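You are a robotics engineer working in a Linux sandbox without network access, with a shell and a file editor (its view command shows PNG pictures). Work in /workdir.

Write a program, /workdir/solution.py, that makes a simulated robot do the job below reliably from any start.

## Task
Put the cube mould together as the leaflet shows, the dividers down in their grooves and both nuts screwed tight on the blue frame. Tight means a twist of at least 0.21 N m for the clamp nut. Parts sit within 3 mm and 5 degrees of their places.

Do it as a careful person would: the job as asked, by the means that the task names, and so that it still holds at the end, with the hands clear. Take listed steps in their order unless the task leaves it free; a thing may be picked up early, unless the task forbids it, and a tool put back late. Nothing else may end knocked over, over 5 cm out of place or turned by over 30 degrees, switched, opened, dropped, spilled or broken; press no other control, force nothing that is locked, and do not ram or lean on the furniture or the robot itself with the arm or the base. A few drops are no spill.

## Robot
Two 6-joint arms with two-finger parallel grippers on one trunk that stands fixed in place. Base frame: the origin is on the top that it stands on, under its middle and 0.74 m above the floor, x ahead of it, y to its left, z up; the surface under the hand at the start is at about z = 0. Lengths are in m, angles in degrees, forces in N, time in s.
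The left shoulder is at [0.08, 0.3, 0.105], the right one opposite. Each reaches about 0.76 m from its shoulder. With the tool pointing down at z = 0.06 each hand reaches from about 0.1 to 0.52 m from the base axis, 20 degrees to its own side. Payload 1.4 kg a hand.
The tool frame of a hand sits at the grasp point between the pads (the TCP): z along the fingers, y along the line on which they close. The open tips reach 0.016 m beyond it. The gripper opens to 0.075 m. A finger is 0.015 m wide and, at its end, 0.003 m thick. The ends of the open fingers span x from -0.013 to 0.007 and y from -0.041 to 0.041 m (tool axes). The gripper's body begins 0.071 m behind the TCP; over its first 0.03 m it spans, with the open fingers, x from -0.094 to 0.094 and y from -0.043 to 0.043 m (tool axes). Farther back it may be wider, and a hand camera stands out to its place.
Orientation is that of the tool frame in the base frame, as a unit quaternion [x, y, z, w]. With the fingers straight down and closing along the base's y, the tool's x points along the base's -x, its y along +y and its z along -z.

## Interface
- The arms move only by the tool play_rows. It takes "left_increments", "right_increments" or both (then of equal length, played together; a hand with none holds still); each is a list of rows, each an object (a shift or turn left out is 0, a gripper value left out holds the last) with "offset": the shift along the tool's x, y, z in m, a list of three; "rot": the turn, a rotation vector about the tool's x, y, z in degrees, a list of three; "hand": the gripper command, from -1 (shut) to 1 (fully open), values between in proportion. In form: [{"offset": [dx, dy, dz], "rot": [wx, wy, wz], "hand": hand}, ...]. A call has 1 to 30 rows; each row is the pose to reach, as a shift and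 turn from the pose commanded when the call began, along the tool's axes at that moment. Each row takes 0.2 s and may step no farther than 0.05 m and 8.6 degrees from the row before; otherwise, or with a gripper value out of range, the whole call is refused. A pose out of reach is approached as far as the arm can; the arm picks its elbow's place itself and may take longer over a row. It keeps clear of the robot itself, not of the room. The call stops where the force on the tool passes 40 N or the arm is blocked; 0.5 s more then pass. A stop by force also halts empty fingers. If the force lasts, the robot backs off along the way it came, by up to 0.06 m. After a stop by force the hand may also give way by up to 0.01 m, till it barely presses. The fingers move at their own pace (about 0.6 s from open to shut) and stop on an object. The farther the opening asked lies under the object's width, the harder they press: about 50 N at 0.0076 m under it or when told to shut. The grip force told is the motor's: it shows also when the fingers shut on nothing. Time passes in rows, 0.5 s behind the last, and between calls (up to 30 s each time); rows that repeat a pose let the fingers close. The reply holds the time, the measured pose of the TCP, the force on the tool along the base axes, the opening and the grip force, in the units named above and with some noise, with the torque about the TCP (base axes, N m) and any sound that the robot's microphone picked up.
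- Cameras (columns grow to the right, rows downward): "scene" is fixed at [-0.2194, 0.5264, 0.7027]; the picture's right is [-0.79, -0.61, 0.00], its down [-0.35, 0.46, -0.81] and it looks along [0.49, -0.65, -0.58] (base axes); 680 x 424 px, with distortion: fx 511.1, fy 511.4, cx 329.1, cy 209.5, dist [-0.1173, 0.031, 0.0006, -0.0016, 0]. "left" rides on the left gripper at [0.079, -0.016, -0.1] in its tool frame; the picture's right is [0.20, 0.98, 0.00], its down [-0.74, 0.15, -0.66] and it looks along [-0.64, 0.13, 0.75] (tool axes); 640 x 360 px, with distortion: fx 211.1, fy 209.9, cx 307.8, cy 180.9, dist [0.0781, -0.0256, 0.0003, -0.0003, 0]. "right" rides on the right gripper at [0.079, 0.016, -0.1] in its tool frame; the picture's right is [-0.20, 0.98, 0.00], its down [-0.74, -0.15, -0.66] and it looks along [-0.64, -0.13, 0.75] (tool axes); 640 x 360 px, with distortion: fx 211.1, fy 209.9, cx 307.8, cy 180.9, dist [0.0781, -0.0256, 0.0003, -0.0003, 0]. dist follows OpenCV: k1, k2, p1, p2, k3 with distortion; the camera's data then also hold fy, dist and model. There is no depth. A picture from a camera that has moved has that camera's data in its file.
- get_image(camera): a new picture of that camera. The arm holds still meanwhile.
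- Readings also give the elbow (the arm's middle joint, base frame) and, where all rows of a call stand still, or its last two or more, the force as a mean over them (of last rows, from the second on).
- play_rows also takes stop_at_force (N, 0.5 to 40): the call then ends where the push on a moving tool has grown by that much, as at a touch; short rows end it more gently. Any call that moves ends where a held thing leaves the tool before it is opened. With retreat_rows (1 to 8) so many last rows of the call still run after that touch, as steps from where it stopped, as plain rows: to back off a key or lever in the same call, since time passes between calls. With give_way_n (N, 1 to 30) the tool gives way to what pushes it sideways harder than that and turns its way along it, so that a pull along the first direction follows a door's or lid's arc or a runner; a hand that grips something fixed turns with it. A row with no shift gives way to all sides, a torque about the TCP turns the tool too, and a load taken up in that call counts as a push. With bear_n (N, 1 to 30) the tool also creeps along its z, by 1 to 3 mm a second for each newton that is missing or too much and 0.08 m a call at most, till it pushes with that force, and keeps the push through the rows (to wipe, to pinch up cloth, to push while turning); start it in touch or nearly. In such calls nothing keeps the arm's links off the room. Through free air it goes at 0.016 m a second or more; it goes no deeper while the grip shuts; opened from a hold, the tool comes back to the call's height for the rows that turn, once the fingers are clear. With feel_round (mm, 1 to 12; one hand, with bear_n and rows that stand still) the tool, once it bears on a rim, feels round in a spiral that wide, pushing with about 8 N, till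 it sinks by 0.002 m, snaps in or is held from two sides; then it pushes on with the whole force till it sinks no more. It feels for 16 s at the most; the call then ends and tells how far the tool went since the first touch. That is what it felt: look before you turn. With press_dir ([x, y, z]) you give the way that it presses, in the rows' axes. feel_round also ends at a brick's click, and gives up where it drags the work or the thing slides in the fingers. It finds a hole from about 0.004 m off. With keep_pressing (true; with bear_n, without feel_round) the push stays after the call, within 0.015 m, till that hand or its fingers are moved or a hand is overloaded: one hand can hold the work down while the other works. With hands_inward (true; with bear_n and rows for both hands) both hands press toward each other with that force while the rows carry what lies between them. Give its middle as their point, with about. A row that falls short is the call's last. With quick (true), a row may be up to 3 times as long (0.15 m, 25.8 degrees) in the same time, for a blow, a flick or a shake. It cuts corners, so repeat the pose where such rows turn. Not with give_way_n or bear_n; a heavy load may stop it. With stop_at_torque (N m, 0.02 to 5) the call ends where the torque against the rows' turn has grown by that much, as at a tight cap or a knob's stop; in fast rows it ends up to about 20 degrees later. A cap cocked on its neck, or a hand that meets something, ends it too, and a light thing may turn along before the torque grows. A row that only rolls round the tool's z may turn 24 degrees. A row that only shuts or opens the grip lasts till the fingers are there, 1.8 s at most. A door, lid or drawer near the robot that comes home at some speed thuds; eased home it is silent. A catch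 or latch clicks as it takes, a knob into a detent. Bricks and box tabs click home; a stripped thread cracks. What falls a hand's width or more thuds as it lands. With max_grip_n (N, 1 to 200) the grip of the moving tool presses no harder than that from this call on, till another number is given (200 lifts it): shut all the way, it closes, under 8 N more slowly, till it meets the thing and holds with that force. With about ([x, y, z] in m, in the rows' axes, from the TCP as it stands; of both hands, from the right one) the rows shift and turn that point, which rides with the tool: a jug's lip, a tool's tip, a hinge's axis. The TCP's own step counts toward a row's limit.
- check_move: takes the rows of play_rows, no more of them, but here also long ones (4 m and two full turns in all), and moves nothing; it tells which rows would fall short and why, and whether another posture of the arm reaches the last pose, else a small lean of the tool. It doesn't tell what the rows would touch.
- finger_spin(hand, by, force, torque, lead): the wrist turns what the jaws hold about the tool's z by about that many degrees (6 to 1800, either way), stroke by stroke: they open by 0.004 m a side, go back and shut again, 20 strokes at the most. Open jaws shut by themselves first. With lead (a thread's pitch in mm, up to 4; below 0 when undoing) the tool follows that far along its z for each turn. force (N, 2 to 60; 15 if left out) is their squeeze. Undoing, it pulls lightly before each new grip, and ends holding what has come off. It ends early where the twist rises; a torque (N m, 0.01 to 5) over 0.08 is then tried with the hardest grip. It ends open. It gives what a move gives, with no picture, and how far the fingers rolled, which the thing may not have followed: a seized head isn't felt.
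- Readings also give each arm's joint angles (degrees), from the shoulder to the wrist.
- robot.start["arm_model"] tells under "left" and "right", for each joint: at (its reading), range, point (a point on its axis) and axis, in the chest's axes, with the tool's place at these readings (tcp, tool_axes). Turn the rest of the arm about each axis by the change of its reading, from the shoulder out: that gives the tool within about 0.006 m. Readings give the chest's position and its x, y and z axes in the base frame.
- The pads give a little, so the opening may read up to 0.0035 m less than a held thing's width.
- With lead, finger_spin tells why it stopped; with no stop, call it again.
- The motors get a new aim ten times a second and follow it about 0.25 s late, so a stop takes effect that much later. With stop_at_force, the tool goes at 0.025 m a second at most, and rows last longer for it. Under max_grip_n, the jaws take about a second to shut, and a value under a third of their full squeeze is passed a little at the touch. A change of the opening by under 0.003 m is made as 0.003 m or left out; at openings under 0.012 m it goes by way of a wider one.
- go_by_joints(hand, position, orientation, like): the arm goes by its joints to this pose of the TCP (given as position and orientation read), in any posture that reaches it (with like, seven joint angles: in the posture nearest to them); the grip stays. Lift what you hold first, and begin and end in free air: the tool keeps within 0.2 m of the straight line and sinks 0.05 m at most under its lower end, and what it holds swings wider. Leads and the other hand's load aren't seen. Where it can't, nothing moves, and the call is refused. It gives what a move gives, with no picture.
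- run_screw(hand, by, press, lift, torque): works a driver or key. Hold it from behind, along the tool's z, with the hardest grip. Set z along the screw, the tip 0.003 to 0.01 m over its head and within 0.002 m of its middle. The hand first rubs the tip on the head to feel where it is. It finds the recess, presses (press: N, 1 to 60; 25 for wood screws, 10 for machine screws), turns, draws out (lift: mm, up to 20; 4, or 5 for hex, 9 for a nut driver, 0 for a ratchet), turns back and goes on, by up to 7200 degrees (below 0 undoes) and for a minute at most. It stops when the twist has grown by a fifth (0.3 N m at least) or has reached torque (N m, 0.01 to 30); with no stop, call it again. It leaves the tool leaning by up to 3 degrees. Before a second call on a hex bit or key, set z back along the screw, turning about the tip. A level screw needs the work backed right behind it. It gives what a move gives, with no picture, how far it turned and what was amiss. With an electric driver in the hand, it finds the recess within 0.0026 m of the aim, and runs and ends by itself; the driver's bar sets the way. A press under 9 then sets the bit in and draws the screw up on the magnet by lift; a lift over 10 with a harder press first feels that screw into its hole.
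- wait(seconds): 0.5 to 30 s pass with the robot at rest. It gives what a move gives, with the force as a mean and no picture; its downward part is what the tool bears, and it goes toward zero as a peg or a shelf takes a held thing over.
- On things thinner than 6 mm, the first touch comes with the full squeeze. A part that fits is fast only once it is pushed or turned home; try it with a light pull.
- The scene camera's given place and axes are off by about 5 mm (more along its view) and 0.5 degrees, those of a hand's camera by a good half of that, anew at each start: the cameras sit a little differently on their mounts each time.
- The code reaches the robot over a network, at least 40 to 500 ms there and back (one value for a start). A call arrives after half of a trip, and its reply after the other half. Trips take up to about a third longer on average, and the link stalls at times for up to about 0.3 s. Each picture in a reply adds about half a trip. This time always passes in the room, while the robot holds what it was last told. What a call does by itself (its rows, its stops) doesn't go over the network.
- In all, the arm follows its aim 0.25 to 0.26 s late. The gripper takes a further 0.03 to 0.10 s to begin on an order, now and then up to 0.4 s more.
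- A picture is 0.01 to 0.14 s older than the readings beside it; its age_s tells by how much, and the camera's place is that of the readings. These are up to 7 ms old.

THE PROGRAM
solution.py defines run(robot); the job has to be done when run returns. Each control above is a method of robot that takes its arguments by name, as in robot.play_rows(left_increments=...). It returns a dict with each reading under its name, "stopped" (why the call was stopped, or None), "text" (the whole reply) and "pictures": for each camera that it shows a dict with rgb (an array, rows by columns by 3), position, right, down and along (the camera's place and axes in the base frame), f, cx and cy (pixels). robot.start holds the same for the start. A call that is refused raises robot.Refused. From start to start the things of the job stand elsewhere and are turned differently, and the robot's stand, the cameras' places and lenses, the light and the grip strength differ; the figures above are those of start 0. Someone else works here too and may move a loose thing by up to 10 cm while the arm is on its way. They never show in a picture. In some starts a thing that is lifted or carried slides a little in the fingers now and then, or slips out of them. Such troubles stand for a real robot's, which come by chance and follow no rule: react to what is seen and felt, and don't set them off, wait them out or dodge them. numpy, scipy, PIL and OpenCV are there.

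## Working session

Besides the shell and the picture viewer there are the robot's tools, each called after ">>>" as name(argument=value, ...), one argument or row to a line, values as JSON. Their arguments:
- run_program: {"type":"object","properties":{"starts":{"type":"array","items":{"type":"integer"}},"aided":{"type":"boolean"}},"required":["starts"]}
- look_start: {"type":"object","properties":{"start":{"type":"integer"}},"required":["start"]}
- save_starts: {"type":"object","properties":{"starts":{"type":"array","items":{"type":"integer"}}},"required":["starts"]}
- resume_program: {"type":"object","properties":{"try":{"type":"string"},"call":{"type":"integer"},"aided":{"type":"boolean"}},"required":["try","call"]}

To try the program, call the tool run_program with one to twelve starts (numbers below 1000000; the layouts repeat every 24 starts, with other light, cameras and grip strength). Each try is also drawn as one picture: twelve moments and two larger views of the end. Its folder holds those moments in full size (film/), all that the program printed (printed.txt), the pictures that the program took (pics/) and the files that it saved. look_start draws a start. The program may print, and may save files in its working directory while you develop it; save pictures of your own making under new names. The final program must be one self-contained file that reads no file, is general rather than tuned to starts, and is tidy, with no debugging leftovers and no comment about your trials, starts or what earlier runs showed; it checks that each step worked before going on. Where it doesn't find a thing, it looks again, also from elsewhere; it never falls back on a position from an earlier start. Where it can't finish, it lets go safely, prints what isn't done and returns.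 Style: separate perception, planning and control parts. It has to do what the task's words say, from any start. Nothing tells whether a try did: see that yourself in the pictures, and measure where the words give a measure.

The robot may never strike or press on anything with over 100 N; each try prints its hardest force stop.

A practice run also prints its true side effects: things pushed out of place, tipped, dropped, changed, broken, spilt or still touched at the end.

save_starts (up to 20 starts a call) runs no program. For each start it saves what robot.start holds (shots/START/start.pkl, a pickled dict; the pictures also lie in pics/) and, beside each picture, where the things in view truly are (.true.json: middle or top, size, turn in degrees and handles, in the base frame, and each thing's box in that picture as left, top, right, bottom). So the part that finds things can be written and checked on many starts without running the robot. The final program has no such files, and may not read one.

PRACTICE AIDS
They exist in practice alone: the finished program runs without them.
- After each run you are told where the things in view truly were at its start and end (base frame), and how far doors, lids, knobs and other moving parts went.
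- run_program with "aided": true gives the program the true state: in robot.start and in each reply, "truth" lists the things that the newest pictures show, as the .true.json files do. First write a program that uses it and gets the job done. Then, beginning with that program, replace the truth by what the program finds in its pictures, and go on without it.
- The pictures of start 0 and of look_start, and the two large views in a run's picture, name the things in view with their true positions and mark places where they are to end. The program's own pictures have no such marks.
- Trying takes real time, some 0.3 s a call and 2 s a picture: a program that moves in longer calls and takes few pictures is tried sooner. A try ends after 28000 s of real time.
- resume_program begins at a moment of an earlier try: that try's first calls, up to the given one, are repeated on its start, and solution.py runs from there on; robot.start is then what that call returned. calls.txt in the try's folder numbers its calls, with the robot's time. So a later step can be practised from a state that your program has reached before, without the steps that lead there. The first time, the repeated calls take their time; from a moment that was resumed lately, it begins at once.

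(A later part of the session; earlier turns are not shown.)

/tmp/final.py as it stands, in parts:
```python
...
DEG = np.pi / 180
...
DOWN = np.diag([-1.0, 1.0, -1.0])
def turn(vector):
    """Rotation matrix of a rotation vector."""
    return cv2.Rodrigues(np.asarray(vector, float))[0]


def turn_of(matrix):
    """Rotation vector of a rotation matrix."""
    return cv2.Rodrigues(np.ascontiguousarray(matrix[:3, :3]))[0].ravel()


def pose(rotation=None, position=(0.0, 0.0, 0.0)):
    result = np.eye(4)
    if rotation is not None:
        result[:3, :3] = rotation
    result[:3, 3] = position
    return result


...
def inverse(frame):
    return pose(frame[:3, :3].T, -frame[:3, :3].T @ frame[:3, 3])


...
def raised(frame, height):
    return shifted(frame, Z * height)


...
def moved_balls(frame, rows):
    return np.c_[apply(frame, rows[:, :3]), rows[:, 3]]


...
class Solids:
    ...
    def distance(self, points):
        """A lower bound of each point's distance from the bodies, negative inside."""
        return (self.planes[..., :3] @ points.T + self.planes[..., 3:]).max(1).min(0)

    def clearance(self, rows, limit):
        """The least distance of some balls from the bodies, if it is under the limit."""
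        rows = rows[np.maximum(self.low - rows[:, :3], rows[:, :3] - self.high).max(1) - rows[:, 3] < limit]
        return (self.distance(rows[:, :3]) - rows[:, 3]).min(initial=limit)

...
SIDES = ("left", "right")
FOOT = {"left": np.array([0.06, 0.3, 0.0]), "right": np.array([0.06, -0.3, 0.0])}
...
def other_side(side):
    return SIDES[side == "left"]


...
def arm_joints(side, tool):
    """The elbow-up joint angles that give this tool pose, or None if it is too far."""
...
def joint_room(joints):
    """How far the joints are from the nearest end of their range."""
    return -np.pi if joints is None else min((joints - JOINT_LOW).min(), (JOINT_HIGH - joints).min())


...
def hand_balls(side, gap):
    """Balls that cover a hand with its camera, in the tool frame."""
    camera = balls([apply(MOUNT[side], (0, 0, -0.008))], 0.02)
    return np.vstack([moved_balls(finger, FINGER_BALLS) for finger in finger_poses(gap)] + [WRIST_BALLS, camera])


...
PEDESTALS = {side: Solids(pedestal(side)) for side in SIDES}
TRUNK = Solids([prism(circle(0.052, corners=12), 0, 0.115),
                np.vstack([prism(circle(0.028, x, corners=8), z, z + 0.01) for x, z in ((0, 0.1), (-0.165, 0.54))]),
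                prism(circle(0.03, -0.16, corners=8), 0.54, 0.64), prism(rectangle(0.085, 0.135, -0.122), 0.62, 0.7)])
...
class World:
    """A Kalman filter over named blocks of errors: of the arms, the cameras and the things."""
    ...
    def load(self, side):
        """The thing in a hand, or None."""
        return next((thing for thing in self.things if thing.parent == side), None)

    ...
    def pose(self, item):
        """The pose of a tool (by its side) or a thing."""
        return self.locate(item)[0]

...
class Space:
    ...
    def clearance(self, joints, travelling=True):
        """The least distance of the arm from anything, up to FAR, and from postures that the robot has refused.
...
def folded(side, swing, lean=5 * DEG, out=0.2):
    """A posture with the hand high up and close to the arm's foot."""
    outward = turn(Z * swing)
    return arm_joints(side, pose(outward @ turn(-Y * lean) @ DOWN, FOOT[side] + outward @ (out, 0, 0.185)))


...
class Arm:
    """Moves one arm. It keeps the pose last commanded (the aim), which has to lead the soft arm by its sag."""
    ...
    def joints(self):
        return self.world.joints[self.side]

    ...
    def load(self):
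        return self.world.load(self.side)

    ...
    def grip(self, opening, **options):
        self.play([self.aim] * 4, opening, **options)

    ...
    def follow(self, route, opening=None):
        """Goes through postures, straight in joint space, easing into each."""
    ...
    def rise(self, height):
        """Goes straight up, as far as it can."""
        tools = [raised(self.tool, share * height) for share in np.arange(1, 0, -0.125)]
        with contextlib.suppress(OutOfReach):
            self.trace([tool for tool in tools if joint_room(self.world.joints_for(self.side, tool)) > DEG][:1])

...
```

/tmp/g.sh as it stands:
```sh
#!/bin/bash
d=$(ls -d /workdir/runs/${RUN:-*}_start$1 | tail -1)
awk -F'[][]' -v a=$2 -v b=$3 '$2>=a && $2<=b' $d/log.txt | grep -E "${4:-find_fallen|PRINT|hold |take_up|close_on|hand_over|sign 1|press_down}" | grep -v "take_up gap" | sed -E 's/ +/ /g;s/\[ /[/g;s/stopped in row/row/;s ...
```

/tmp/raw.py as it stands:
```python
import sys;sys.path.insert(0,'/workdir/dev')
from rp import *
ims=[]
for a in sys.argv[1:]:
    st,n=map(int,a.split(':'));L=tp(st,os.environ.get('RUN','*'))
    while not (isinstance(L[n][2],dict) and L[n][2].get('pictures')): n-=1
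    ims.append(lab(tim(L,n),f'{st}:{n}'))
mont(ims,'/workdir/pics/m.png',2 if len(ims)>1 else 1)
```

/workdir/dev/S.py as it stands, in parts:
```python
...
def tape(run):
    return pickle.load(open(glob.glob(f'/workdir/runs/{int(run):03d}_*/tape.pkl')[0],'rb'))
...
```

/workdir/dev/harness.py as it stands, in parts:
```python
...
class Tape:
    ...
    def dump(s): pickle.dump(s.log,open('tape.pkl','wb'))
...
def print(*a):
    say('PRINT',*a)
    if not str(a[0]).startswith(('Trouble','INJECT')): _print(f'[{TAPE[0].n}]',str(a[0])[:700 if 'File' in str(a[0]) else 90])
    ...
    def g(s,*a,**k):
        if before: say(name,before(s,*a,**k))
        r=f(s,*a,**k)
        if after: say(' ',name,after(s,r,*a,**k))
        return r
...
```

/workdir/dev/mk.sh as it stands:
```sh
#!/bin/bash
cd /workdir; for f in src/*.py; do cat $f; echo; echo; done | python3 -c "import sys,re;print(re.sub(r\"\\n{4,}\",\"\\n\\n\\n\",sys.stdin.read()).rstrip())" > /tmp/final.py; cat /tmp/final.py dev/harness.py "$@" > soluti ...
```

>>> run_program(
  starts=[156,157,158,159,160,161,162,163,164,165,166,167],
  aided=true,
)

```text
start 156: the program ran to its end; ended at 1248 s after 574 calls; force stops 0; side effects: none; picture: runs/028_start156/film.png
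truly, at the start (base frame, m): mould base middle [0.292, -0.292, 0.047], turned 145.0 degrees; grooved wall middle [0.437, 0.154, 0.025], turned 25.0 degrees; grooved wall middle [0.127, -0.005, 0.025], turned -90.0 degrees; mould divider middle [0.193, -0.473, 0.035], turned -80.0 degrees; mould divider middle [0.201, -0.516, 0.035], turned -80.0 degrees; mould divider middle [0.208, -0.559, 0.035], turned -80.0 degrees; mould divider middle [0.216, -0.603, 0.035], turned -80.0 degrees; filling frame middle [0.348, -0.646, 0.006], turned -104.0 degrees; clamp nut middle [0.335, -0.069, 0.008], turned -19.0 degrees; clamp nut middle [0.101, -0.174, 0.008], turned 20.0 degrees; leaflet middle [0.598, -0.192, 0.133], turned -93.0 degrees; divider holder middle [0.205, -0.538, 0.011], turned -80.0 degrees
truly, at the end (base frame, m): mould base middle [0.292, -0.292, 0.047], turned 145.0 degrees; grooved wall middle [0.311, -0.265, 0.037], turned -35.0 degrees; grooved wall middle [0.273, -0.32, 0.037], turned 145.0 degrees; mould divider middle [0.315, -0.309, 0.037], turned -35.0 degrees; mould divider middle [0.361, -0.341, 0.037], turned -35.0 degrees; filling frame middle [0.292, -0.292, 0.068], turned -35.0 degrees; clamp nut middle [0.39, -0.362, 0.09], turned 147.0 degrees; divider holder middle [0.205, -0.537, 0.011], turned -80.0 degrees
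[574] Not done: a nut is not tight; a nut is not tight

start 157: the program ran to its end; ended at 911 s after 440 calls; force stops 0; side effects: none; picture: runs/028_start157/film.png
truly, at the start (base frame, m): mould base middle [0.336, -0.172, 0.047], turned -49.0 degrees; grooved wall middle [0.173, 0.064, 0.025], turned 144.0 degrees; grooved wall middle [0.182, -0.181, 0.025], turned 141.0 degrees; mould divider middle [0.397, -0.432, 0.035], turned -51.0 degrees; mould divider middle [0.425, -0.466, 0.035], turned -51.0 degrees; mould divider middle [0.452, -0.501, 0.035], turned -51.0 degrees; mould divider middle [0.48, -0.535, 0.035], turned -51.0 degrees; filling frame middle [0.642, -0.377, 0.006], turned 14.0 degrees; clamp nut middle [0.388, -0.037, 0.008], turned -75.0 degrees; clamp nut middle [0.517, -0.172, 0.008], turned -2.0 degrees; leaflet middle [0.533, 0.038, 0.133], turned -45.0 degrees; divider holder middle [0.438, -0.483, 0.011], turned -51.0 degrees
truly, at the end (base frame, m): mould base middle [0.336, -0.172, 0.047], turned -49.0 degrees; grooved wall middle [0.361, -0.151, 0.037], turned -49.0 degrees; grooved wall middle [0.311, -0.194, 0.037], turned 131.0 degrees; mould divider middle [0.28, -0.109, 0.037], turned -49.0 degrees; mould divider middle [0.354, -0.193, 0.037], turned -49.0 degrees; mould divider middle [0.317, -0.151, 0.037], turned -49.0 degrees; filling frame middle [0.335, -0.173, 0.068], turned -49.0 degrees; clamp nut middle [0.257, -0.082, 0.09], turned -65.0 degrees; clamp nut middle [0.415, -0.263, 0.09], turned -176.0 degrees; divider holder middle [0.438, -0.483, 0.011], turned -51.0 degrees
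[440] Not done: a nut is not tight; a nut is not tight

start 158: the program ran to its end; ended at 1301 s after 559 calls; force stops 0; side effects: none; picture: runs/028_start158/film.png
truly, at the start (base frame, m): mould base middle [0.339, -0.03, 0.047], turned -90.0 degrees; grooved wall middle [0.423, 0.313, 0.025], turned -127.0 degrees; grooved wall middle [0.138, -0.036, 0.025], turned 88.0 degrees; mould divider middle [0.241, -0.238, 0.035], turned -87.0 degrees; mould divider middle [0.244, -0.282, 0.035], turned -87.0 degrees; mould divider middle [0.246, -0.326, 0.035], turned -87.0 degrees; mould divider middle [0.248, -0.37, 0.035], turned -87.0 degrees; filling frame middle [0.498, -0.428, 0.006], turned -31.0 degrees; clamp nut middle [0.326, 0.176, 0.008], turned 15.0 degrees; clamp nut middle [0.377, -0.229, 0.008], turned 151.0 degrees; divider holder middle [0.245, -0.304, 0.011], turned -87.0 degrees; leaflet middle [0.588, -0.057, 0.133], turned -90.0 degrees
truly, at the end (base frame, m): mould base middle [0.339, -0.03, 0.047], turned -90.0 degrees; grooved wall middle [0.373, -0.03, 0.037], turned -90.0 degrees; grooved wall middle [0.306, -0.03, 0.037], turned 90.0 degrees; mould divider middle [0.34, -0.001, 0.037], turned -91.0 degrees; mould divider middle [0.34, -0.114, 0.037], turned -90.0 degrees; mould divider middle [0.34, -0.058, 0.037], turned -91.0 degrees; mould divider middle [0.34, 0.054, 0.037], turned -91.0 degrees; filling frame middle [0.34, -0.03, 0.068], turned 90.0 degrees; clamp nut middle [0.34, 0.09, 0.09], turned 128.0 degrees; clamp nut middle [0.339, -0.15, 0.09], turned -76.0 degrees; divider holder middle [0.241, -0.304, 0.011], turned -85.0 degrees
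[559] Not done: a nut is not tight; a nut is not tight

start 159: the program ran to its end; ended at 1140 s after 528 calls; force stops 0; side effects: none; picture: runs/028_start159/film.png
truly, at the start (base frame, m): mould base middle [0.348, -0.046, 0.047], turned 71.0 degrees; grooved wall middle [0.378, 0.343, 0.025], turned -173.0 degrees; grooved wall middle [0.05, 0.098, 0.025], turned -172.0 degrees; mould divider middle [0.246, -0.265, 0.035], turned -89.0 degrees; mould divider middle [0.247, -0.309, 0.035], turned -89.0 degrees; mould divider middle [0.248, -0.353, 0.035], turned -89.0 degrees; mould divider middle [0.249, -0.397, 0.035], turned -89.0 degrees; filling frame middle [0.386, -0.367, 0.006], turned 93.0 degrees; clamp nut middle [0.462, 0.202, 0.008], turned 171.0 degrees; clamp nut middle [0.192, -0.173, 0.008], turned -149.0 degrees; divider holder middle [0.247, -0.331, 0.011], turned -89.0 degrees; leaflet middle [0.592, -0.046, 0.133], turned -90.0 degrees
truly, at the end (base frame, m): mould base middle [0.348, -0.046, 0.047], turned 71.0 degrees; grooved wall middle [0.317, -0.035, 0.037], turned 71.0 degrees; grooved wall middle [0.38, -0.057, 0.037], turned -109.0 degrees; mould divider middle [0.357, -0.019, 0.037], turned -110.0 degrees; mould divider middle [0.339, -0.072, 0.037], turned 70.0 degrees; mould divider middle [0.376, 0.033, 0.037], turned -110.0 degrees; filling frame middle [0.348, -0.047, 0.068], turned 71.0 degrees; clamp nut middle [0.388, 0.067, 0.09], turned -59.0 degrees; divider holder middle [0.247, -0.33, 0.011], turned -89.0 degrees
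[528] Not done: a nut is not tight; a nut is not tight

start 160: the program ran to its end; ended at 1166 s after 562 calls; force stops 0; side effects: none; picture: runs/028_start160/film.png
truly, at the start (base frame, m): mould base middle [0.29, -0.07, 0.047], turned 81.0 degrees; grooved wall middle [0.132, -0.029, 0.025], turned 119.0 degrees; grooved wall middle [0.218, 0.337, 0.025], turned 121.0 degrees; mould divider middle [0.319, -0.297, 0.035], turned -119.0 degrees; mould divider middle [0.297, -0.336, 0.035], turned -119.0 degrees; mould divider middle [0.276, -0.374, 0.035], turned -119.0 degrees; mould divider middle [0.254, -0.413, 0.035], turned -119.0 degrees; filling frame middle [0.441, -0.281, 0.006], turned -87.0 degrees; clamp nut middle [0.371, 0.185, 0.008], turned -24.0 degrees; clamp nut middle [0.292, 0.139, 0.008], turned -118.0 degrees; divider holder middle [0.286, -0.355, 0.011], turned -119.0 degrees; leaflet middle [0.604, -0.05, 0.133], turned -90.0 degrees
truly, at the end (base frame, m): mould base middle [0.29, -0.07, 0.047], turned 81.0 degrees; grooved wall middle [0.257, -0.065, 0.037], turned 81.0 degrees; grooved wall middle [0.322, -0.076, 0.037], turned -99.0 degrees; mould divider middle [0.304, 0.012, 0.037], turned -99.0 degrees; mould divider middle [0.294, -0.043, 0.037], turned -100.0 degrees; mould divider middle [0.285, -0.098, 0.037], turned -100.0 degrees; mould divider middle [0.276, -0.153, 0.037], turned -100.0 degrees; filling frame middle [0.289, -0.07, 0.068], turned -99.0 degrees; clamp nut middle [0.27, -0.188, 0.09], turned -177.0 degrees; clamp nut middle [0.309, 0.048, 0.09], turned 83.0 degrees; divider holder middle [0.286, -0.356, 0.011], turned -119.0 degrees
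[562] Not done: a nut is not tight; a nut is not tight

start 161: the program ran to its end; ended at 1323 s after 599 calls; force stops 0; side effects: none; picture: runs/028_start161/film.png
truly, at the start (base frame, m): mould base middle [0.241, -0.12, 0.047], turned 161.0 degrees; grooved wall middle [0.388, 0.213, 0.025], turned 70.0 degrees; grooved wall middle [0.215, 0.289, 0.025], turned 103.0 degrees; mould divider middle [0.237, -0.269, 0.035], turned -99.0 degrees; mould divider middle [0.23, -0.313, 0.035], turned -99.0 degrees; mould divider middle [0.223, -0.356, 0.035], turned -99.0 degrees; mould divider middle [0.216, -0.4, 0.035], turned -99.0 degrees; filling frame middle [0.461, -0.39, 0.006], turned 174.0 degrees; clamp nut middle [0.353, 0.047, 0.008], turned -42.0 degrees; clamp nut middle [0.23, 0.074, 0.008], turned 164.0 degrees; divider holder middle [0.226, -0.335, 0.011], turned -99.0 degrees; leaflet middle [0.557, -0.074, 0.133], turned -91.0 degrees
truly, at the end (base frame, m): mould base middle [0.241, -0.12, 0.047], turned 161.0 degrees; grooved wall middle [0.252, -0.089, 0.037], turned -19.0 degrees; grooved wall middle [0.231, -0.151, 0.037], turned 161.0 degrees; mould divider middle [0.268, -0.129, 0.037], turned -19.0 degrees; mould divider middle [0.321, -0.147, 0.037], turned -19.0 degrees; mould divider middle [0.215, -0.11, 0.037], turned -19.0 degrees; mould divider middle [0.162, -0.093, 0.037], turned 162.0 degrees; filling frame middle [0.241, -0.12, 0.068], turned 161.0 degrees; clamp nut middle [0.128, -0.081, 0.09], turned 44.0 degrees; clamp nut middle [0.355, -0.159, 0.09], turned -173.0 degrees; divider holder middle [0.226, -0.332, 0.011], turned -98.0 degrees
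[599] Not done: a nut is not tight; a nut is not tight

start 162: the program ran to its end; ended at 804 s after 408 calls; force stops 0; side effects: none; picture: runs/028_start162/film.png
truly, at the start (base frame, m): mould base middle [0.28, -0.089, 0.047], turned -105.0 degrees; grooved wall middle [0.147, 0.126, 0.025], turned -172.0 degrees; grooved wall middle [0.455, 0.188, 0.025], turned -2.0 degrees; mould divider middle [0.194, -0.363, 0.035], turned -107.0 degrees; mould divider middle [0.181, -0.405, 0.035], turned -107.0 degrees; mould divider middle [0.169, -0.447, 0.035], turned -107.0 degrees; mould divider middle [0.156, -0.49, 0.035], turned -107.0 degrees; filling frame middle [0.404, -0.47, 0.006], turned -21.0 degrees; clamp nut middle [0.408, -0.228, 0.008], turned 21.0 degrees; clamp nut middle [0.415, 0.108, 0.008], turned 127.0 degrees; divider holder middle [0.175, -0.426, 0.011], turned -107.0 degrees
truly, at the end (base frame, m): mould base middle [0.28, -0.089, 0.047], turned -105.0 degrees; grooved wall middle [0.248, -0.081, 0.037], turned 75.0 degrees; grooved wall middle [0.312, -0.098, 0.037], turned -105.0 degrees; mould divider middle [0.288, -0.062, 0.037], turned 75.0 degrees; mould divider middle [0.302, -0.008, 0.037], turned 74.0 degrees; mould divider middle [0.272, -0.116, 0.037], turned -106.0 degrees; mould divider middle [0.257, -0.17, 0.037], turned -105.0 degrees; filling frame middle [0.279, -0.089, 0.068], turned 75.0 degrees; clamp nut middle [0.248, -0.205, 0.09], turned -178.0 degrees; clamp nut middle [0.312, 0.027, 0.09], turned -99.0 degrees; divider holder middle [0.175, -0.426, 0.011], turned -107.0 degrees
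[408] Not done: a nut is not tight; a nut is not tight

start 163: the program ran to its end; ended at 1253 s after 523 calls; force stops 0; side effects: none; picture: runs/028_start163/film.png
truly, at the start (base frame, m): mould base middle [0.281, -0.268, 0.047], turned -160.0 degrees; grooved wall middle [0.383, 0.139, 0.025], turned -98.0 degrees; grooved wall middle [0.189, 0.023, 0.025], turned -97.0 degrees; mould divider middle [0.231, -0.449, 0.035], turned -117.0 degrees; mould divider middle [0.211, -0.488, 0.035], turned -117.0 degrees; mould divider middle [0.19, -0.527, 0.035], turned -117.0 degrees; mould divider middle [0.17, -0.566, 0.035], turned -117.0 degrees; filling frame middle [0.394, -0.562, 0.006], turned -109.0 degrees; clamp nut middle [0.351, -0.056, 0.008], turned -129.0 degrees; clamp nut middle [0.467, -0.294, 0.008], turned -154.0 degrees; divider holder middle [0.201, -0.508, 0.011], turned -117.0 degrees
truly, at the end (base frame, m): mould base middle [0.281, -0.268, 0.047], turned -160.0 degrees; grooved wall middle [0.27, -0.237, 0.037], turned 20.0 degrees; grooved wall middle [0.292, -0.299, 0.037], turned -160.0 degrees; mould divider middle [0.233, -0.446, 0.035], turned -117.0 degrees; mould divider middle [0.209, -0.486, 0.035], turned -118.0 degrees; mould divider middle [0.19, -0.527, 0.035], turned -117.0 degrees; mould divider middle [0.219, -0.461, 0.029], turned -117.0 degrees; filling frame middle [0.394, -0.562, 0.006], turned -109.0 degrees; clamp nut middle [0.351, -0.056, 0.008], turned -129.0 degrees; clamp nut middle [0.467, -0.294, 0.008], turned -154.0 degrees; divider holder middle [0.201, -0.507, 0.011], turned -117.0 degrees
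[522] Giving up: no way was found to bring a divider to its place
[523] Not done: a divider is not in its place; a divider is not in its place; a divider is not i

start 164: the program ran to its end; ended at 669 s after 354 calls; force stops 0; side effects: none; picture: runs/028_start164/film.png
truly, at the start (base frame, m): mould base middle [0.183, -0.035, 0.047], turned -90.0 degrees; grooved wall middle [0.38, 0.22, 0.025], turned -84.0 degrees; grooved wall middle [0.23, 0.23, 0.025], turned 18.0 degrees; mould divider middle [0.242, -0.25, 0.035], turned -96.0 degrees; mould divider middle [0.237, -0.293, 0.035], turned -96.0 degrees; mould divider middle [0.233, -0.337, 0.035], turned -96.0 degrees; mould divider middle [0.228, -0.381, 0.035], turned -96.0 degrees; filling frame middle [0.354, -0.223, 0.006], turned -87.0 degrees; clamp nut middle [0.339, 0.038, 0.008], turned 18.0 degrees; clamp nut middle [0.465, 0.318, 0.008], turned -126.0 degrees; divider holder middle [0.235, -0.315, 0.011], turned -96.0 degrees; leaflet middle [0.548, 0.016, 0.133], turned -92.0 degrees
truly, at the end (base frame, m): mould base middle [0.183, -0.035, 0.047], turned -90.0 degrees; grooved wall middle [0.15, -0.035, 0.037], turned 90.0 degrees; grooved wall middle [0.216, -0.035, 0.037], turned -90.0 degrees; mould divider middle [0.183, 0.049, 0.037], turned -89.0 degrees; mould divider middle [0.183, -0.119, 0.037], turned -90.0 degrees; mould divider middle [0.183, -0.007, 0.037], turned -90.0 degrees; mould divider middle [0.183, -0.063, 0.037], turned -89.0 degrees; filling frame middle [0.183, -0.035, 0.068], turned -90.0 degrees; clamp nut middle [0.184, -0.155, 0.09], turned 128.0 degrees; clamp nut middle [0.183, 0.085, 0.09], turned 165.0 degrees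; divider holder middle [0.235, -0.316, 0.011], turned -96.0 degrees
[354] Not done: a nut is not tight; a nut is not tight

start 165: the program ran to its end; ended at 1156 s after 545 calls; force stops 0; side effects: none; picture: runs/028_start165/film.png
truly, at the start (base frame, m): mould base middle [0.288, -0.202, 0.047], turned -10.0 degrees; grooved wall middle [0.27, 0.242, 0.025], turned 80.0 degrees; grooved wall middle [0.117, 0.008, 0.025], turned -105.0 degrees; mould divider middle [0.235, -0.35, 0.035], turned -85.0 degrees; mould divider middle [0.238, -0.393, 0.035], turned -85.0 degrees; mould divider middle [0.242, -0.437, 0.035], turned -85.0 degrees; mould divider middle [0.245, -0.481, 0.035], turned -85.0 degrees; filling frame middle [0.447, -0.478, 0.006], turned 177.0 degrees; clamp nut middle [0.4, 0.241, 0.008], turned 22.0 degrees; divider holder middle [0.24, -0.415, 0.011], turned -85.0 degrees
truly, at the end (base frame, m): mould base middle [0.288, -0.202, 0.047], turned -10.0 degrees; grooved wall middle [0.294, -0.17, 0.037], turned -10.0 degrees; grooved wall middle [0.283, -0.235, 0.037], turned 170.0 degrees; mould divider middle [0.261, -0.197, 0.037], turned -10.0 degrees; mould divider middle [0.316, -0.207, 0.037], turned -10.0 degrees; mould divider middle [0.372, -0.217, 0.037], turned -10.0 degrees; filling frame middle [0.288, -0.203, 0.068], turned 170.0 degrees; clamp nut middle [0.13, 0.238, 0.008], turned -20.0 degrees; clamp nut middle [0.17, -0.181, 0.09], turned 1.0 degrees; divider holder middle [0.24, -0.415, 0.011], turned -85.0 degrees
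[544] Giving up: no way was found to bring a nut to its place
[545] Not done: a nut is not in its place; a nut is not tight

start 166: the program ran to its end; ended at 1046 s after 501 calls; force stops 0; side effects: none; picture: runs/028_start166/film.png
truly, at the start (base frame, m): mould base middle [0.383, -0.26, 0.047], turned 91.0 degrees; grooved wall middle [0.355, 0.107, 0.025], turned 103.0 degrees; grooved wall middle [0.119, 0.084, 0.025], turned 78.0 degrees; mould divider middle [0.229, -0.388, 0.035], turned -92.0 degrees; mould divider middle [0.228, -0.432, 0.035], turned -92.0 degrees; mould divider middle [0.226, -0.476, 0.035], turned -92.0 degrees; mould divider middle [0.225, -0.52, 0.035], turned -92.0 degrees; filling frame middle [0.533, -0.52, 0.006], turned -157.0 degrees; clamp nut middle [0.274, -0.026, 0.008], turned 74.0 degrees; clamp nut middle [0.172, -0.151, 0.008], turned -121.0 degrees; divider holder middle [0.227, -0.454, 0.011], turned -92.0 degrees; leaflet middle [0.585, -0.107, 0.133], turned -85.0 degrees
truly, at the end (base frame, m): mould base middle [0.383, -0.26, 0.047], turned 91.0 degrees; grooved wall middle [0.35, -0.26, 0.037], turned 91.0 degrees; grooved wall middle [0.416, -0.259, 0.037], turned -89.0 degrees; mould divider middle [0.381, -0.175, 0.037], turned -89.0 degrees; mould divider middle [0.383, -0.232, 0.037], turned -89.0 degrees; mould divider middle [0.384, -0.288, 0.037], turned -89.0 degrees; mould divider middle [0.385, -0.343, 0.037], turned -89.0 degrees; filling frame middle [0.382, -0.26, 0.068], turned -89.0 degrees; clamp nut middle [0.38, -0.14, 0.09], turned -156.0 degrees; clamp nut middle [0.385, -0.38, 0.09], turned -31.0 degrees; divider holder middle [0.227, -0.454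, 0.011], turned -92.0 degrees
[501] Not done: a nut is not tight; a nut is not tight

start 167: the program ran to its end; ended at 904 s after 457 calls; force stops 0; side effects: none; picture: runs/028_start167/film.png
truly, at the start (base frame, m): mould base middle [0.297, -0.093, 0.047], turned -94.0 degrees; grooved wall middle [0.413, 0.283, 0.025], turned -135.0 degrees; grooved wall middle [0.162, -0.097, 0.025], turned 87.0 degrees; mould divider middle [0.2, -0.328, 0.035], turned -67.0 degrees; mould divider middle [0.217, -0.368, 0.035], turned -67.0 degrees; mould divider middle [0.234, -0.409, 0.035], turned -67.0 degrees; mould divider middle [0.252, -0.449, 0.035], turned -67.0 degrees; filling frame middle [0.437, -0.36, 0.006], turned -95.0 degrees; clamp nut middle [0.42, 0.034, 0.008], turned 173.0 degrees; clamp nut middle [0.417, -0.018, 0.008], turned 163.0 degrees; divider holder middle [0.226, -0.388, 0.011], turned -67.0 degrees; leaflet middle [0.606, -0.096, 0.133], turned -90.0 degrees
truly, at the end (base frame, m): mould base middle [0.297, -0.093, 0.047], turned -94.0 degrees; grooved wall middle [0.264, -0.09, 0.037], turned 86.0 degrees; grooved wall middle [0.33, -0.095, 0.037], turned -94.0 degrees; mould divider middle [0.304, -0.009, 0.037], turned 86.0 degrees; mould divider middle [0.294, -0.121, 0.037], turned -95.0 degrees; mould divider middle [0.29, -0.176, 0.037], turned -95.0 degrees; mould divider middle [0.299, -0.064, 0.037], turned -95.0 degrees; filling frame middle [0.297, -0.092, 0.068], turned 85.0 degrees; clamp nut middle [0.306, 0.027, 0.09], turned 38.0 degrees; clamp nut middle [0.288, -0.212, 0.09], turned -47.0 degrees; divider holder middle [0.226, -0.388, 0.011], turned -67.0 degrees
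[457] Not done: a nut is not tight; a nut is not tight
```

```bash
cd /workdir; RUN=028 /tmp/g.sh 163 150 300 "find_fallen|PRINT|hold |close_on|put_in" | head -16; echo; RUN=028 /tmp/g.sh 165 300 545 "find_fallen|PRINT|hold |close_on|put_in" | grep -v "no way" | tail -22; RUN=028 python3 /tmp/raw.py 163:520 163:518 165:540 165:544
```

```text
[152]  the right arm was stopped: row 6 (right hand): the held thing left the tool; 
[161] ff 3 divider [225. -466. 34.] up [0.76 0.63 -0.13] [[233, -446, 35, 11], [211, -488, 35, 0], [229, -466, 29, 44]]
[165] ff 5 divider [226. -467. 35.] up [0.72 0.69 -0.08] [[233, -446, 35, 11], [211, -488, 35, 0], [229, -466, 29, 44]]
[165] hold divider right cost 2.3 -> table (0.169,-0.106,0.003,154) up [-1. 0. 0.]
[174] close_on False gap 0.0724 miss [-0.9 -0.2 1.1 -0.3 0.3 0.3]
[175]  the divider was not gripped
[184] ff 3 divider [226. -466. 35.] up [0.69 -0.72 0.02] [[233, -446, 35, 11], [214, -489, 35, 0], [227, -465, 29, 44]]
[188] ff 5 divider [225. -466. 34.] up [0.7 0.72 -0.04] [[233, -446, 35, 11], [214, -489, 35, 0], [227, -465, 29, 44]]
[188] hold divider right cost 2.7 -> table (0.169,-0.106,0.003,154) up [-1. 0. 0.]
[196] close_on False gap 0.0721 miss [-1.3 0.8 1.8 -0.2 0.2 0.1]
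[197]  the divider was not gripped
[206] ff 3 divider [223. -465. 37.] up [0.7 0.71 -0.08] [[233, -446, 35, 11], [214, -489, 35, 0], [227, -465, 29, 44]]
[210] ff 5 divider [223. -465. 38.] up [0.69 0.71 -0.1 ] [[233, -446, 35, 11], [214, -489, 35, 0], [227, -465, 29, 44]]
[210] hold divider right cost 4.3 -> table (0.169,-0.106,0.003,154) up [-1. 0. 0.]
[218] close_on False gap 0.0714 miss [-1.2 0.4 1.6 -0.3 -0.1 -0. ]
[219]  the divider was not gripped

[384] put_in divider [-0.3 0.2 -0.1 0.2 0. 0.3]
[384] hold divider right cost 0.2 -> base (-0.028,0.000,0.012,0) up [0. 0. 1.]
[391] close_on True gap 0.0056 miss [-0.7 -0.3 0.4 -0. -0.1 0.2]
[414] put_in divider [-0.3 0.4 -0.1 0.3 0.1 0.4]
[414] hold divider right cost 0.3 -> base (-0.084,0.000,0.012,0) up [0. 0. 1.]
[421] close_on True gap 0.0056 miss [-0.6 -0.5 -0.8 0.2 -0.2 0.2]
[446] put_in divider [-0.5 0.4 -0.1 0.3 -0. 0.2]
[446] hold frame right cost 0.3 -> base (0.000,0.000,0.062,0) up [0. 0. 1.]
[455] close_on True gap 0.0157 miss [-0.8 0. -0.4 0.1 -0.3 0. ]
[475] put_in frame [0.1 0.4 0. -0.3 -0.1 -0.1]
[475] hold nut left cost 1.4 -> base (0.120,0.000,0.082,0) up [0. 0. 1.]
[484] close_on True gap 0.0286 miss [-0.5 0.6 0.8 -0.1 0.1 -0.2]
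[485]  INJECT nut (0.387,0.247,0.038,0)
[487]  the nut is no longer in the hand
[497] ff 3 nut [389. 246. 8.] up [0. -0. 1.] [[398, 240, 8, 0]]
[501] ff 5 nut [389. 246. 8.] up [0. 0. 1.] [[398, 240, 8, 0]]
[503] hold nut left cost 1.4 -> base (0.120,0.000,0.082,0) up [0. 0. 1.]
[505]  the nut is not where it was
[506] hold nut left cost 1.4 -> base (0.120,0.000,0.082,0) up [0. 0. 1.]
[513] close_on True gap 0.0286 miss [-0.9 0.3 0.6 -0.1 -0.1 0. ]
[543] put_in nut [0. -0.7 -0.2 -0. -0. -0. ]
[545]  Not done: a nut is not in its place; a nut is not tight
```

View /workdir/pics/m.png

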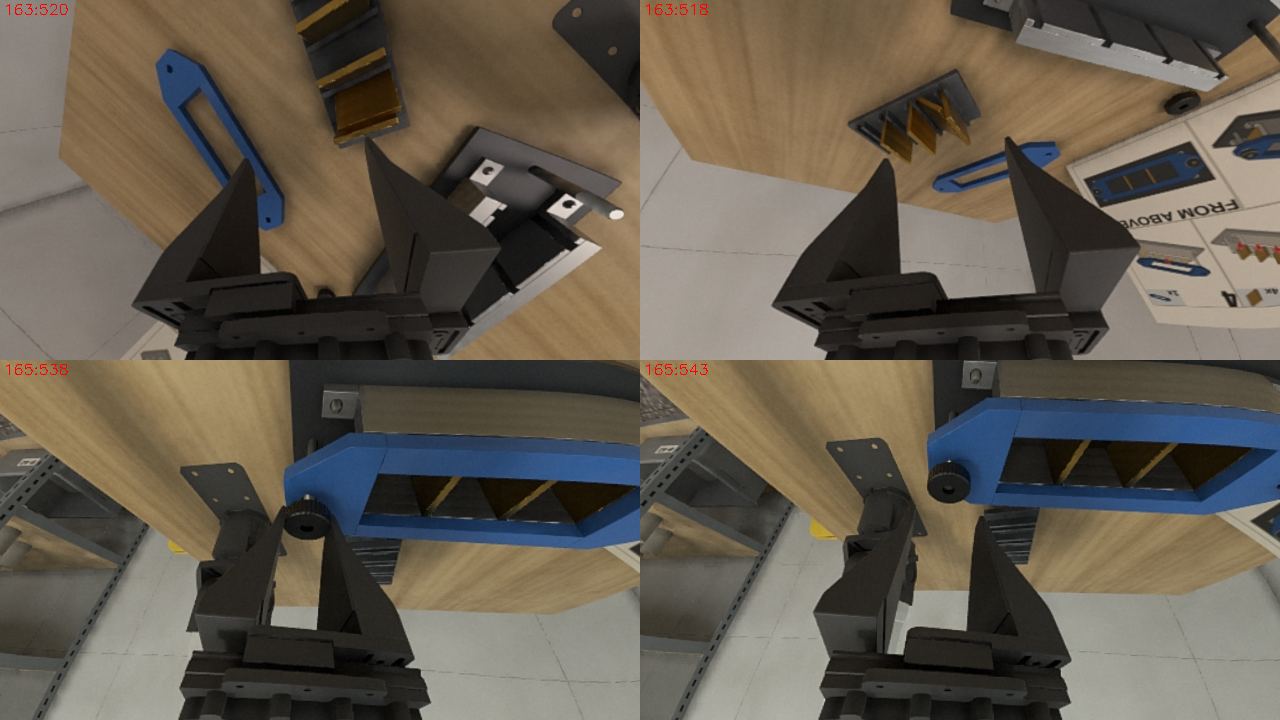

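```bash
cd /workdir; export OMP_NUM_THREADS=1; cat > /tmp/t5.py <<'E'
import sys,glob,pickle,re,numpy as np
ns={};exec(open('/tmp/final.py').read(),ns);g=type('n',(),ns)
from scipy.spatial.transform import Rotation
np.set_printoptions(precision=3,suppress=True,linewidth=200)
for d in sorted(glob.glob('/workdir/runs/0[12]*_start*')):
    try: L=pickle.load(open(d+'/tape.pkl','rb'))
    except Exception: continue
    best=None
    for n,(nm,kw,r) in enumerate(L):
        if nm!='play_rows' or not isinstance(r,dict): continue
        sd=[k for k in kw if 'increments' in k][0].split('_')[0];o=g.other_side(sd)
        T=g.pose(Rotation.from_quat(r[sd+'_orientation']).as_matrix(),r[sd+'_position'])
        body="robot's body" in r['text'] or 'other arm' in r['text']
        if np.linalg.norm(T[:2,3]-g.FOOT[o][:2])>0.25 and not body: continue
        h=g.moved_balls(T,g.hand_balls(sd,r[sd+'_finger_gap']));dist=g.PEDESTALS[o].distance(h[:,:3])-h[:,3];i=dist.argmin()
        e=(round(dist[i]*1000,1),n,h[i,:3]-g.FOOT[o],r[o+'_joint angles'][:2])
        if body: print('  BODY',d[14:],e,'own',round(1000*g.PEDESTALS[sd].clearance(h,.2)),'trunk',round(1000*g.TRUNK.clearance(h,.2)))
        elif best is None or e[0]<best[0]: best=e
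    if best and best[0]<30: print(d[14:],best)
E
python3 /tmp/t5.py 2>&1 | sed 's/np.float64//;s/array//' | tail -30
```

```text
  BODY 018_start69 ((44.7), 292, ([0.019, 0.093, 0.183]), [-75.0, -9.3]) own 200 trunk 81
  BODY 018_start69 ((44.5), 293, ([0.019, 0.093, 0.184]), [-75.0, -9.3]) own 200 trunk 81
  BODY 018_start69 ((44.5), 294, ([0.019, 0.093, 0.184]), [-75.0, -9.3]) own 200 trunk 81
  BODY 018_start69 ((44.5), 295, ([0.019, 0.093, 0.184]), [-75.0, -9.3]) own 200 trunk 81
  BODY 018_start69 ((44.6), 296, ([0.019, 0.093, 0.184]), [-75.0, -9.3]) own 200 trunk 81
  BODY 018_start69 ((44.5), 297, ([0.019, 0.093, 0.184]), [-75.0, -9.3]) own 200 trunk 81
  BODY 018_start69 ((44.5), 298, ([0.019, 0.093, 0.184]), [-75.0, -9.3]) own 200 trunk 81
  BODY 018_start69 ((44.5), 299, ([0.019, 0.093, 0.184]), [-75.0, -9.3]) own 200 trunk 81
  BODY 018_start71 ((525.8), 383, ([0.073, 0.648, 0.172]), [-75.8, -7.5]) own 16 trunk 200
  BODY 018_start71 ((525.8), 384, ([0.073, 0.648, 0.172]), [-75.8, -7.5]) own 16 trunk 200
  BODY 018_start71 ((525.8), 385, ([0.073, 0.648, 0.172]), [-75.8, -7.5]) own 16 trunk 200
  BODY 018_start71 ((525.8), 386, ([0.073, 0.648, 0.172]), [-75.8, -7.5]) own 16 trunk 200
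  BODY 018_start71 ((526.1), 387, ([0.072, 0.649, 0.172]), [-75.8, -7.5]) own 16 trunk 200
  BODY 018_start71 ((526.1), 388, ([0.072, 0.649, 0.172]), [-75.8, -7.5]) own 16 trunk 200
  BODY 018_start71 ((526.0), 389, ([0.072, 0.648, 0.172]), [-75.8, -7.5]) own 16 trunk 200
  BODY 018_start71 ((526.1), 390, ([0.072, 0.649, 0.172]), [-75.8, -7.5]) own 16 trunk 200
  BODY 018_start71 ((526.1), 391, ([0.072, 0.649, 0.172]), [-75.8, -7.5]) own 16 trunk 200
  BODY 018_start71 ((526.1), 392, ([0.072, 0.649, 0.172]), [-75.8, -7.5]) own 16 trunk 200
  BODY 018_start71 ((526.0), 393, ([0.072, 0.648, 0.172]), [-75.8, -7.5]) own 16 trunk 200
  BODY 018_start71 ((526.0), 394, ([0.072, 0.648, 0.172]), [-75.8, -7.5]) own 16 trunk 200
  BODY 018_start71 ((526.0), 395, ([0.072, 0.648, 0.172]), [-75.8, -7.5]) own 16 trunk 200
  BODY 018_start71 ((526.0), 396, ([0.072, 0.648, 0.172]), [-75.8, -7.5]) own 16 trunk 200
021_start76 ((28.0), 279, ([ 0.036, -0.131,  0.036]), [-85.0, 4.0])
  BODY 025_start98 ((259.3), 280, ([0.079, 0.362, 0.094]), [-54.9, -8.9]) own 7 trunk 94
026_start121 ((22.8), 560, ([ 0.043, -0.125,  0.03 ]), [-14.6, -9.3])
026_start122 ((25.7), 139, ([ 0.075, -0.021,  0.13 ]), [-75.1, -8.9])
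  BODY 027_start147 ((18.6), 168, ([ 0.031, -0.121,  0.021]), [-5.3, -9.0]) own 200 trunk 55
027_start147 ((19.1), 167, ([ 0.03 , -0.122,  0.024]), [-5.3, -9.0])
027_start148 ((28.4), 258, ([ 0.035, -0.131,  0.034]), [-35.3, -8.2])
028_start166 ((19.7), 213, ([ 0.053, -0.12 ,  0.028]), [-34.8, -9.0])
```

```bash
cd /workdir; export OMP_NUM_THREADS=1; grep "spot.*nut" runs/028_start165/log.txt | cut -c1-90 | head; ls -d runs/*_start93 runs/*_start69 runs/*_start117 2>/dev/null; grep -h "hold nut\|take_up nut\|spot.*nut" $(ls -d runs/*_start93 | tail -1)/log.txt | cut -c1-110 | head -12
```

```text
[35]   spot left nut (0.390,0.240,-0.000,-0)  
[35]   spot left nut (0.122,0.241,0.000,0)  
[35]   spot left nut (0.390,0.241,-0.000,-0)  [ 0.3  0.4 -0.  -0.   0.  -0. ]
[49]   spot left nut (0.115,0.241,0.000,0)  [-4.   0.7  0.  -0.   0.   0. ]
[478]   spot left nut (0.389,0.246,0.000,-0)  [0.6 3.1 0.  0.  0.  0. ]
[503]   spot left nut (0.388,0.246,0.000,145)  [ 0.6  0.2  0.  -0.   0.   0. ]
[505]   spot left nut (0.296,0.277,0.000,145)  [93.3 27.9  0.  -0.  -0.   0.2]
[508]   spot left nut (0.294,0.276,0.000,145)  [ 1.2  1.8  0.  -0.  -0.   0. ]
runs/018_start69
runs/022_start93
runs/024_start93
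runs/025_start93
[9]   spot scene nut (0.409,0.229,0.000,-0)  
[9]   spot scene nut (0.137,0.229,0.000,-0)  
[14]   spot left nut (0.392,0.242,-0.000,-0)  [-17.2  13.2  -0.    0.    0.    0. ]
[14]   spot left nut (0.122,0.233,0.000,-0)  [-15.1   3.7   0.   -0.    0.    0. ]
[496] hold nut left cost 1.5 -> base (0.120,0.000,0.082,0) up [0. 0. 1.]
[496] take_up nut left lean 24 at [-2.74  0.   18.96] width 29 fallen False
[499]   spot left nut (0.392,0.244,0.000,0)  [0.1 2.7 0.  0.  0.  0. ]
[524]   spot left nut (0.385,0.246,0.000,177)  [-0.1 -2.1  0.   0.   0.   0. ]
[524] hold nut left cost 1.4 -> base (0.120,0.000,0.082,0) up [0. 0. 1.]
[524] take_up nut left lean 24 at [-2.74  0.   18.96] width 29 fallen False
[526]   spot left nut (0.385,0.244,0.000,177)  [ 0.1  2.4  0.  -0.  -0.   0. ]
[551] hold nut left cost 3.6 -> table (0.206,-0.074,0.000,-64) up [0. 0. 1.]
```

```bash
cd /workdir; cat > dev/probe.py <<'E'
import re
def run(robot):
    w=World();arms={s:Arm(robot,w,s) for s in SIDES};out=[]
    for s in SIDES: arms[s].rise(0.05)
    arms['left'].follow([folded('left',85*DEG,out=0.26)])
    a=arms['right']
    a.follow([folded('right',0)]);a.follow([folded('right',75*DEG)])
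    R=turn(Z*85*DEG)@turn(-Y*35*DEG)@DOWN
    a.follow([arm_joints('right',pose(R,(0.1,0.12,0.1)))],0.0);a.grip(0)
    def probe(a,T0,T1):
        rows=[{'offset':(inverse(a.aim)@T)[:3,3].tolist(),'rot':(turn_of(inverse(a.aim)@T)/DEG).tolist()} for T in (T0,T1)]
        r=robot.check_move(**{a.side+'_increments':rows});return r['text']
    for x,y in [(0.06,0.14),(0.06,0.17),(0.06,0.18),(0.06,0.19),(0.06,0.2),(0.06,0.215),(0.09,0.215),(0.1,0.215),(0.11,0.215),(0.12,0.215),(0.13,0.215),(0.1,0.24),(0.11,0.24),(0.12,0.24),(0.13,0.24)]:
        t=probe(a,pose(R,(x,y,0.07)),pose(R,(x,y,0.0)));out.append((x,y,t))
    _print(out[5][2][:600])
    for x,y,t in out: _print(x,y,re.findall(r'row \d[^;]*; short by [\d.]+',t))
E
dev/mk.sh dev/probe.py
```

```text
(no output)
```

>>> run_program(
  starts=[6],
  aided=true,
)

```text
start 6: the program ran to its end; ended at 22 s after 22 calls; force stops 0; side effects: none; picture: runs/029_start6/film.png
truly, at the start (base frame, m): mould base middle [0.255, -0.07, 0.047], turned -76.0 degrees; grooved wall middle [0.405, 0.237, 0.025], turned 169.0 degrees; grooved wall middle [0.231, 0.258, 0.025], turned -88.0 degrees; mould divider middle [0.231, -0.303, 0.035], turned -113.0 degrees; mould divider middle [0.213, -0.343, 0.035], turned -113.0 degrees; mould divider middle [0.196, -0.384, 0.035], turned -113.0 degrees; mould divider middle [0.179, -0.424, 0.035], turned -113.0 degrees; filling frame middle [0.504, -0.424, 0.006], turned -143.0 degrees; clamp nut middle [0.156, 0.138, 0.008], turned -92.0 degrees; clamp nut middle [0.387, -0.049, 0.008], turned -168.0 degrees; divider holder middle [0.205, -0.364, 0.011], turned -113.0 degrees; leaflet middle [0.605, -0.058, 0.133], turned -89.0 degrees
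truly, at the end (base frame, m): mould base middle [0.255, -0.07, 0.047], turned -76.0 degrees; grooved wall middle [0.405, 0.237, 0.025], turned 169.0 degrees; grooved wall middle [0.231, 0.258, 0.025], turned -88.0 degrees; mould divider middle [0.231, -0.303, 0.035], turned -113.0 degrees; mould divider middle [0.213, -0.343, 0.035], turned -113.0 degrees; mould divider middle [0.196, -0.384, 0.035], turned -113.0 degrees; mould divider middle [0.179, -0.424, 0.035], turned -113.0 degrees; filling frame middle [0.504, -0.424, 0.006], turned -143.0 degrees; clamp nut middle [0.156, 0.138, 0.008], turned -92.0 degrees; clamp nut middle [0.387, -0.049, 0.008], turned -168.0 degrees
right hand would fall short: row 1, 2 (row 1: the arm would meet the robot's body; short by 0.017 m and 0.0 degrees; no clear posture reaches the last pose from here)
0.06 0.14 ["row 2 (row 2: the arm would meet the robot's body; short by 0.072"]
0.06 0.17 ["row 2 (row 2: the arm would meet the robot's body; short by 0.045"]
0.06 0.18 ["row 2 (row 2: the arm would meet the robot's body; short by 0.072"]
0.06 0.19 ["row 1, 2 (row 1: the arm would meet the robot's body; short by 0.009"]
0.06 0.2 ["row 1, 2 (row 1: the arm would meet the robot's body; short by 0.015"]
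0.06 0.215 ["row 1, 2 (row 1: the arm would meet the robot's body; short by 0.017"]
0.09 0.215 ["row 1, 2 (row 1: the arm would meet the robot's body; short by 0.016"]
0.1 0.215 ["row 1, 2 (row 1: the arm would meet the robot's body; short by 0.013"]
0.11 0.215 ["row 2 (row 2: the arm would meet the robot's body; short by 0.044"]
0.12 0.215 []
0.13 0.215 []
0.1 0.24 ["row 1, 2 (row 1: the arm would meet the robot's body; short by 0.019"]
0.11 0.24 ["row 2 (row 2: the arm would meet the robot's body; short by 0.058"]
0.12 0.24 ["row 2 (row 2: the arm would meet the robot's body; short by 0.036"]
0.13 0.24 ["row 2 (row 2: the arm would meet the robot's body; short by 0.01"]
```

```bash
cd /workdir; cat > dev/probe.py <<'E'
import re
def run(robot):
    w=World();arms={s:Arm(robot,w,s) for s in SIDES};out=[];rng=np.random.default_rng(0)
    for s in SIDES: arms[s].rise(0.05)
    def probe(a,T):
        rows=[{'offset':(inverse(a.aim)@T)[:3,3].tolist(),'rot':(turn_of(inverse(a.aim)@T)/DEG).tolist()} for T in (raised(T,0.16),raised(T,0.045),T)]
        try: return robot.check_move(**{a.side+'_increments':rows})['text']
        except robot.Refused as e: return 'refused '+str(e)
    def batch(a,foot,n):
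        k=0
        while k<n:
            p=FOOT[foot]+(rng.uniform(-0.02,0.22),rng.uniform(-0.22,0.22),rng.uniform(0.008,0.05))
            sw=np.arctan2(*(p-FOOT[a.side])[1::-1])
            R=turn(Z*sw)@turn(-Y*rng.uniform(-50,50)*DEG)@turn(X*rng.uniform(-25,25)*DEG)@turn(Z*rng.uniform(-115,115)*DEG)@DOWN
            T=pose(R,p);j=arm_joints(a.side,T)
            if joint_room(j)<2*DEG or joint_room(arm_joints(a.side,raised(T,0.045)))<1*DEG: continue
            h=moved_balls(T,hand_balls(a.side,a.gap));g=PEDESTALS[foot].clearance(h,0.1)
            if not -0.002<g<0.04: continue
            k+=1;out.append((a.side,foot,a.gap,T,w.joints[other_side(a.side)].copy(),probe(a,T)))
    arms['left'].follow([folded('left',85*DEG,out=0.26)])
    a=arms['right']
    a.follow([folded('right',0)]);a.follow([folded('right',75*DEG)])
    a.follow([arm_joints('right',pose(turn(Z*75*DEG)@turn(-Y*25*DEG)@DOWN,(0.18,0.12,0.16)))],0.052);a.grip(0.052)
    batch(a,'left',250)
    a.follow([folded('right',0)]);a.follow([folded('right',-85*DEG,out=0.26)])
    a=arms['left'];a.follow([folded('left',0,out=0.24)],0.052);a.grip(0.052)
    batch(a,'left',350)
    pickle.dump(out,open('probe.pkl','wb'))
E
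dev/mk.sh dev/probe.py
```

```text
(no output)
```

>>> run_program(
  starts=[6],
  aided=true,
)

```text
start 6: the program ran to its end; ended at 196 s after 611 calls; force stops 0; side effects: none; picture: runs/030_start6/film.png
truly, at the start (base frame, m): mould base middle [0.255, -0.07, 0.047], turned -76.0 degrees; grooved wall middle [0.405, 0.237, 0.025], turned 169.0 degrees; grooved wall middle [0.231, 0.258, 0.025], turned -88.0 degrees; mould divider middle [0.231, -0.303, 0.035], turned -113.0 degrees; mould divider middle [0.213, -0.343, 0.035], turned -113.0 degrees; mould divider middle [0.196, -0.384, 0.035], turned -113.0 degrees; mould divider middle [0.179, -0.424, 0.035], turned -113.0 degrees; filling frame middle [0.504, -0.424, 0.006], turned -143.0 degrees; clamp nut middle [0.156, 0.138, 0.008], turned -92.0 degrees; clamp nut middle [0.387, -0.049, 0.008], turned -168.0 degrees; divider holder middle [0.205, -0.364, 0.011], turned -113.0 degrees; leaflet middle [0.605, -0.058, 0.133], turned -89.0 degrees
truly, at the end (base frame, m): mould base middle [0.255, -0.07, 0.047], turned -76.0 degrees; grooved wall middle [0.405, 0.237, 0.025], turned 169.0 degrees; grooved wall middle [0.231, 0.258, 0.025], turned -88.0 degrees; mould divider middle [0.231, -0.303, 0.035], turned -113.0 degrees; mould divider middle [0.213, -0.343, 0.035], turned -113.0 degrees; mould divider middle [0.196, -0.384, 0.035], turned -113.0 degrees; mould divider middle [0.179, -0.424, 0.035], turned -113.0 degrees; filling frame middle [0.504, -0.424, 0.006], turned -143.0 degrees; clamp nut middle [0.156, 0.138, 0.008], turned -92.0 degrees; clamp nut middle [0.387, -0.049, 0.008], turned -168.0 degrees; divider holder middle [0.205, -0.364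, 0.011], turned -113.0 degrees
```

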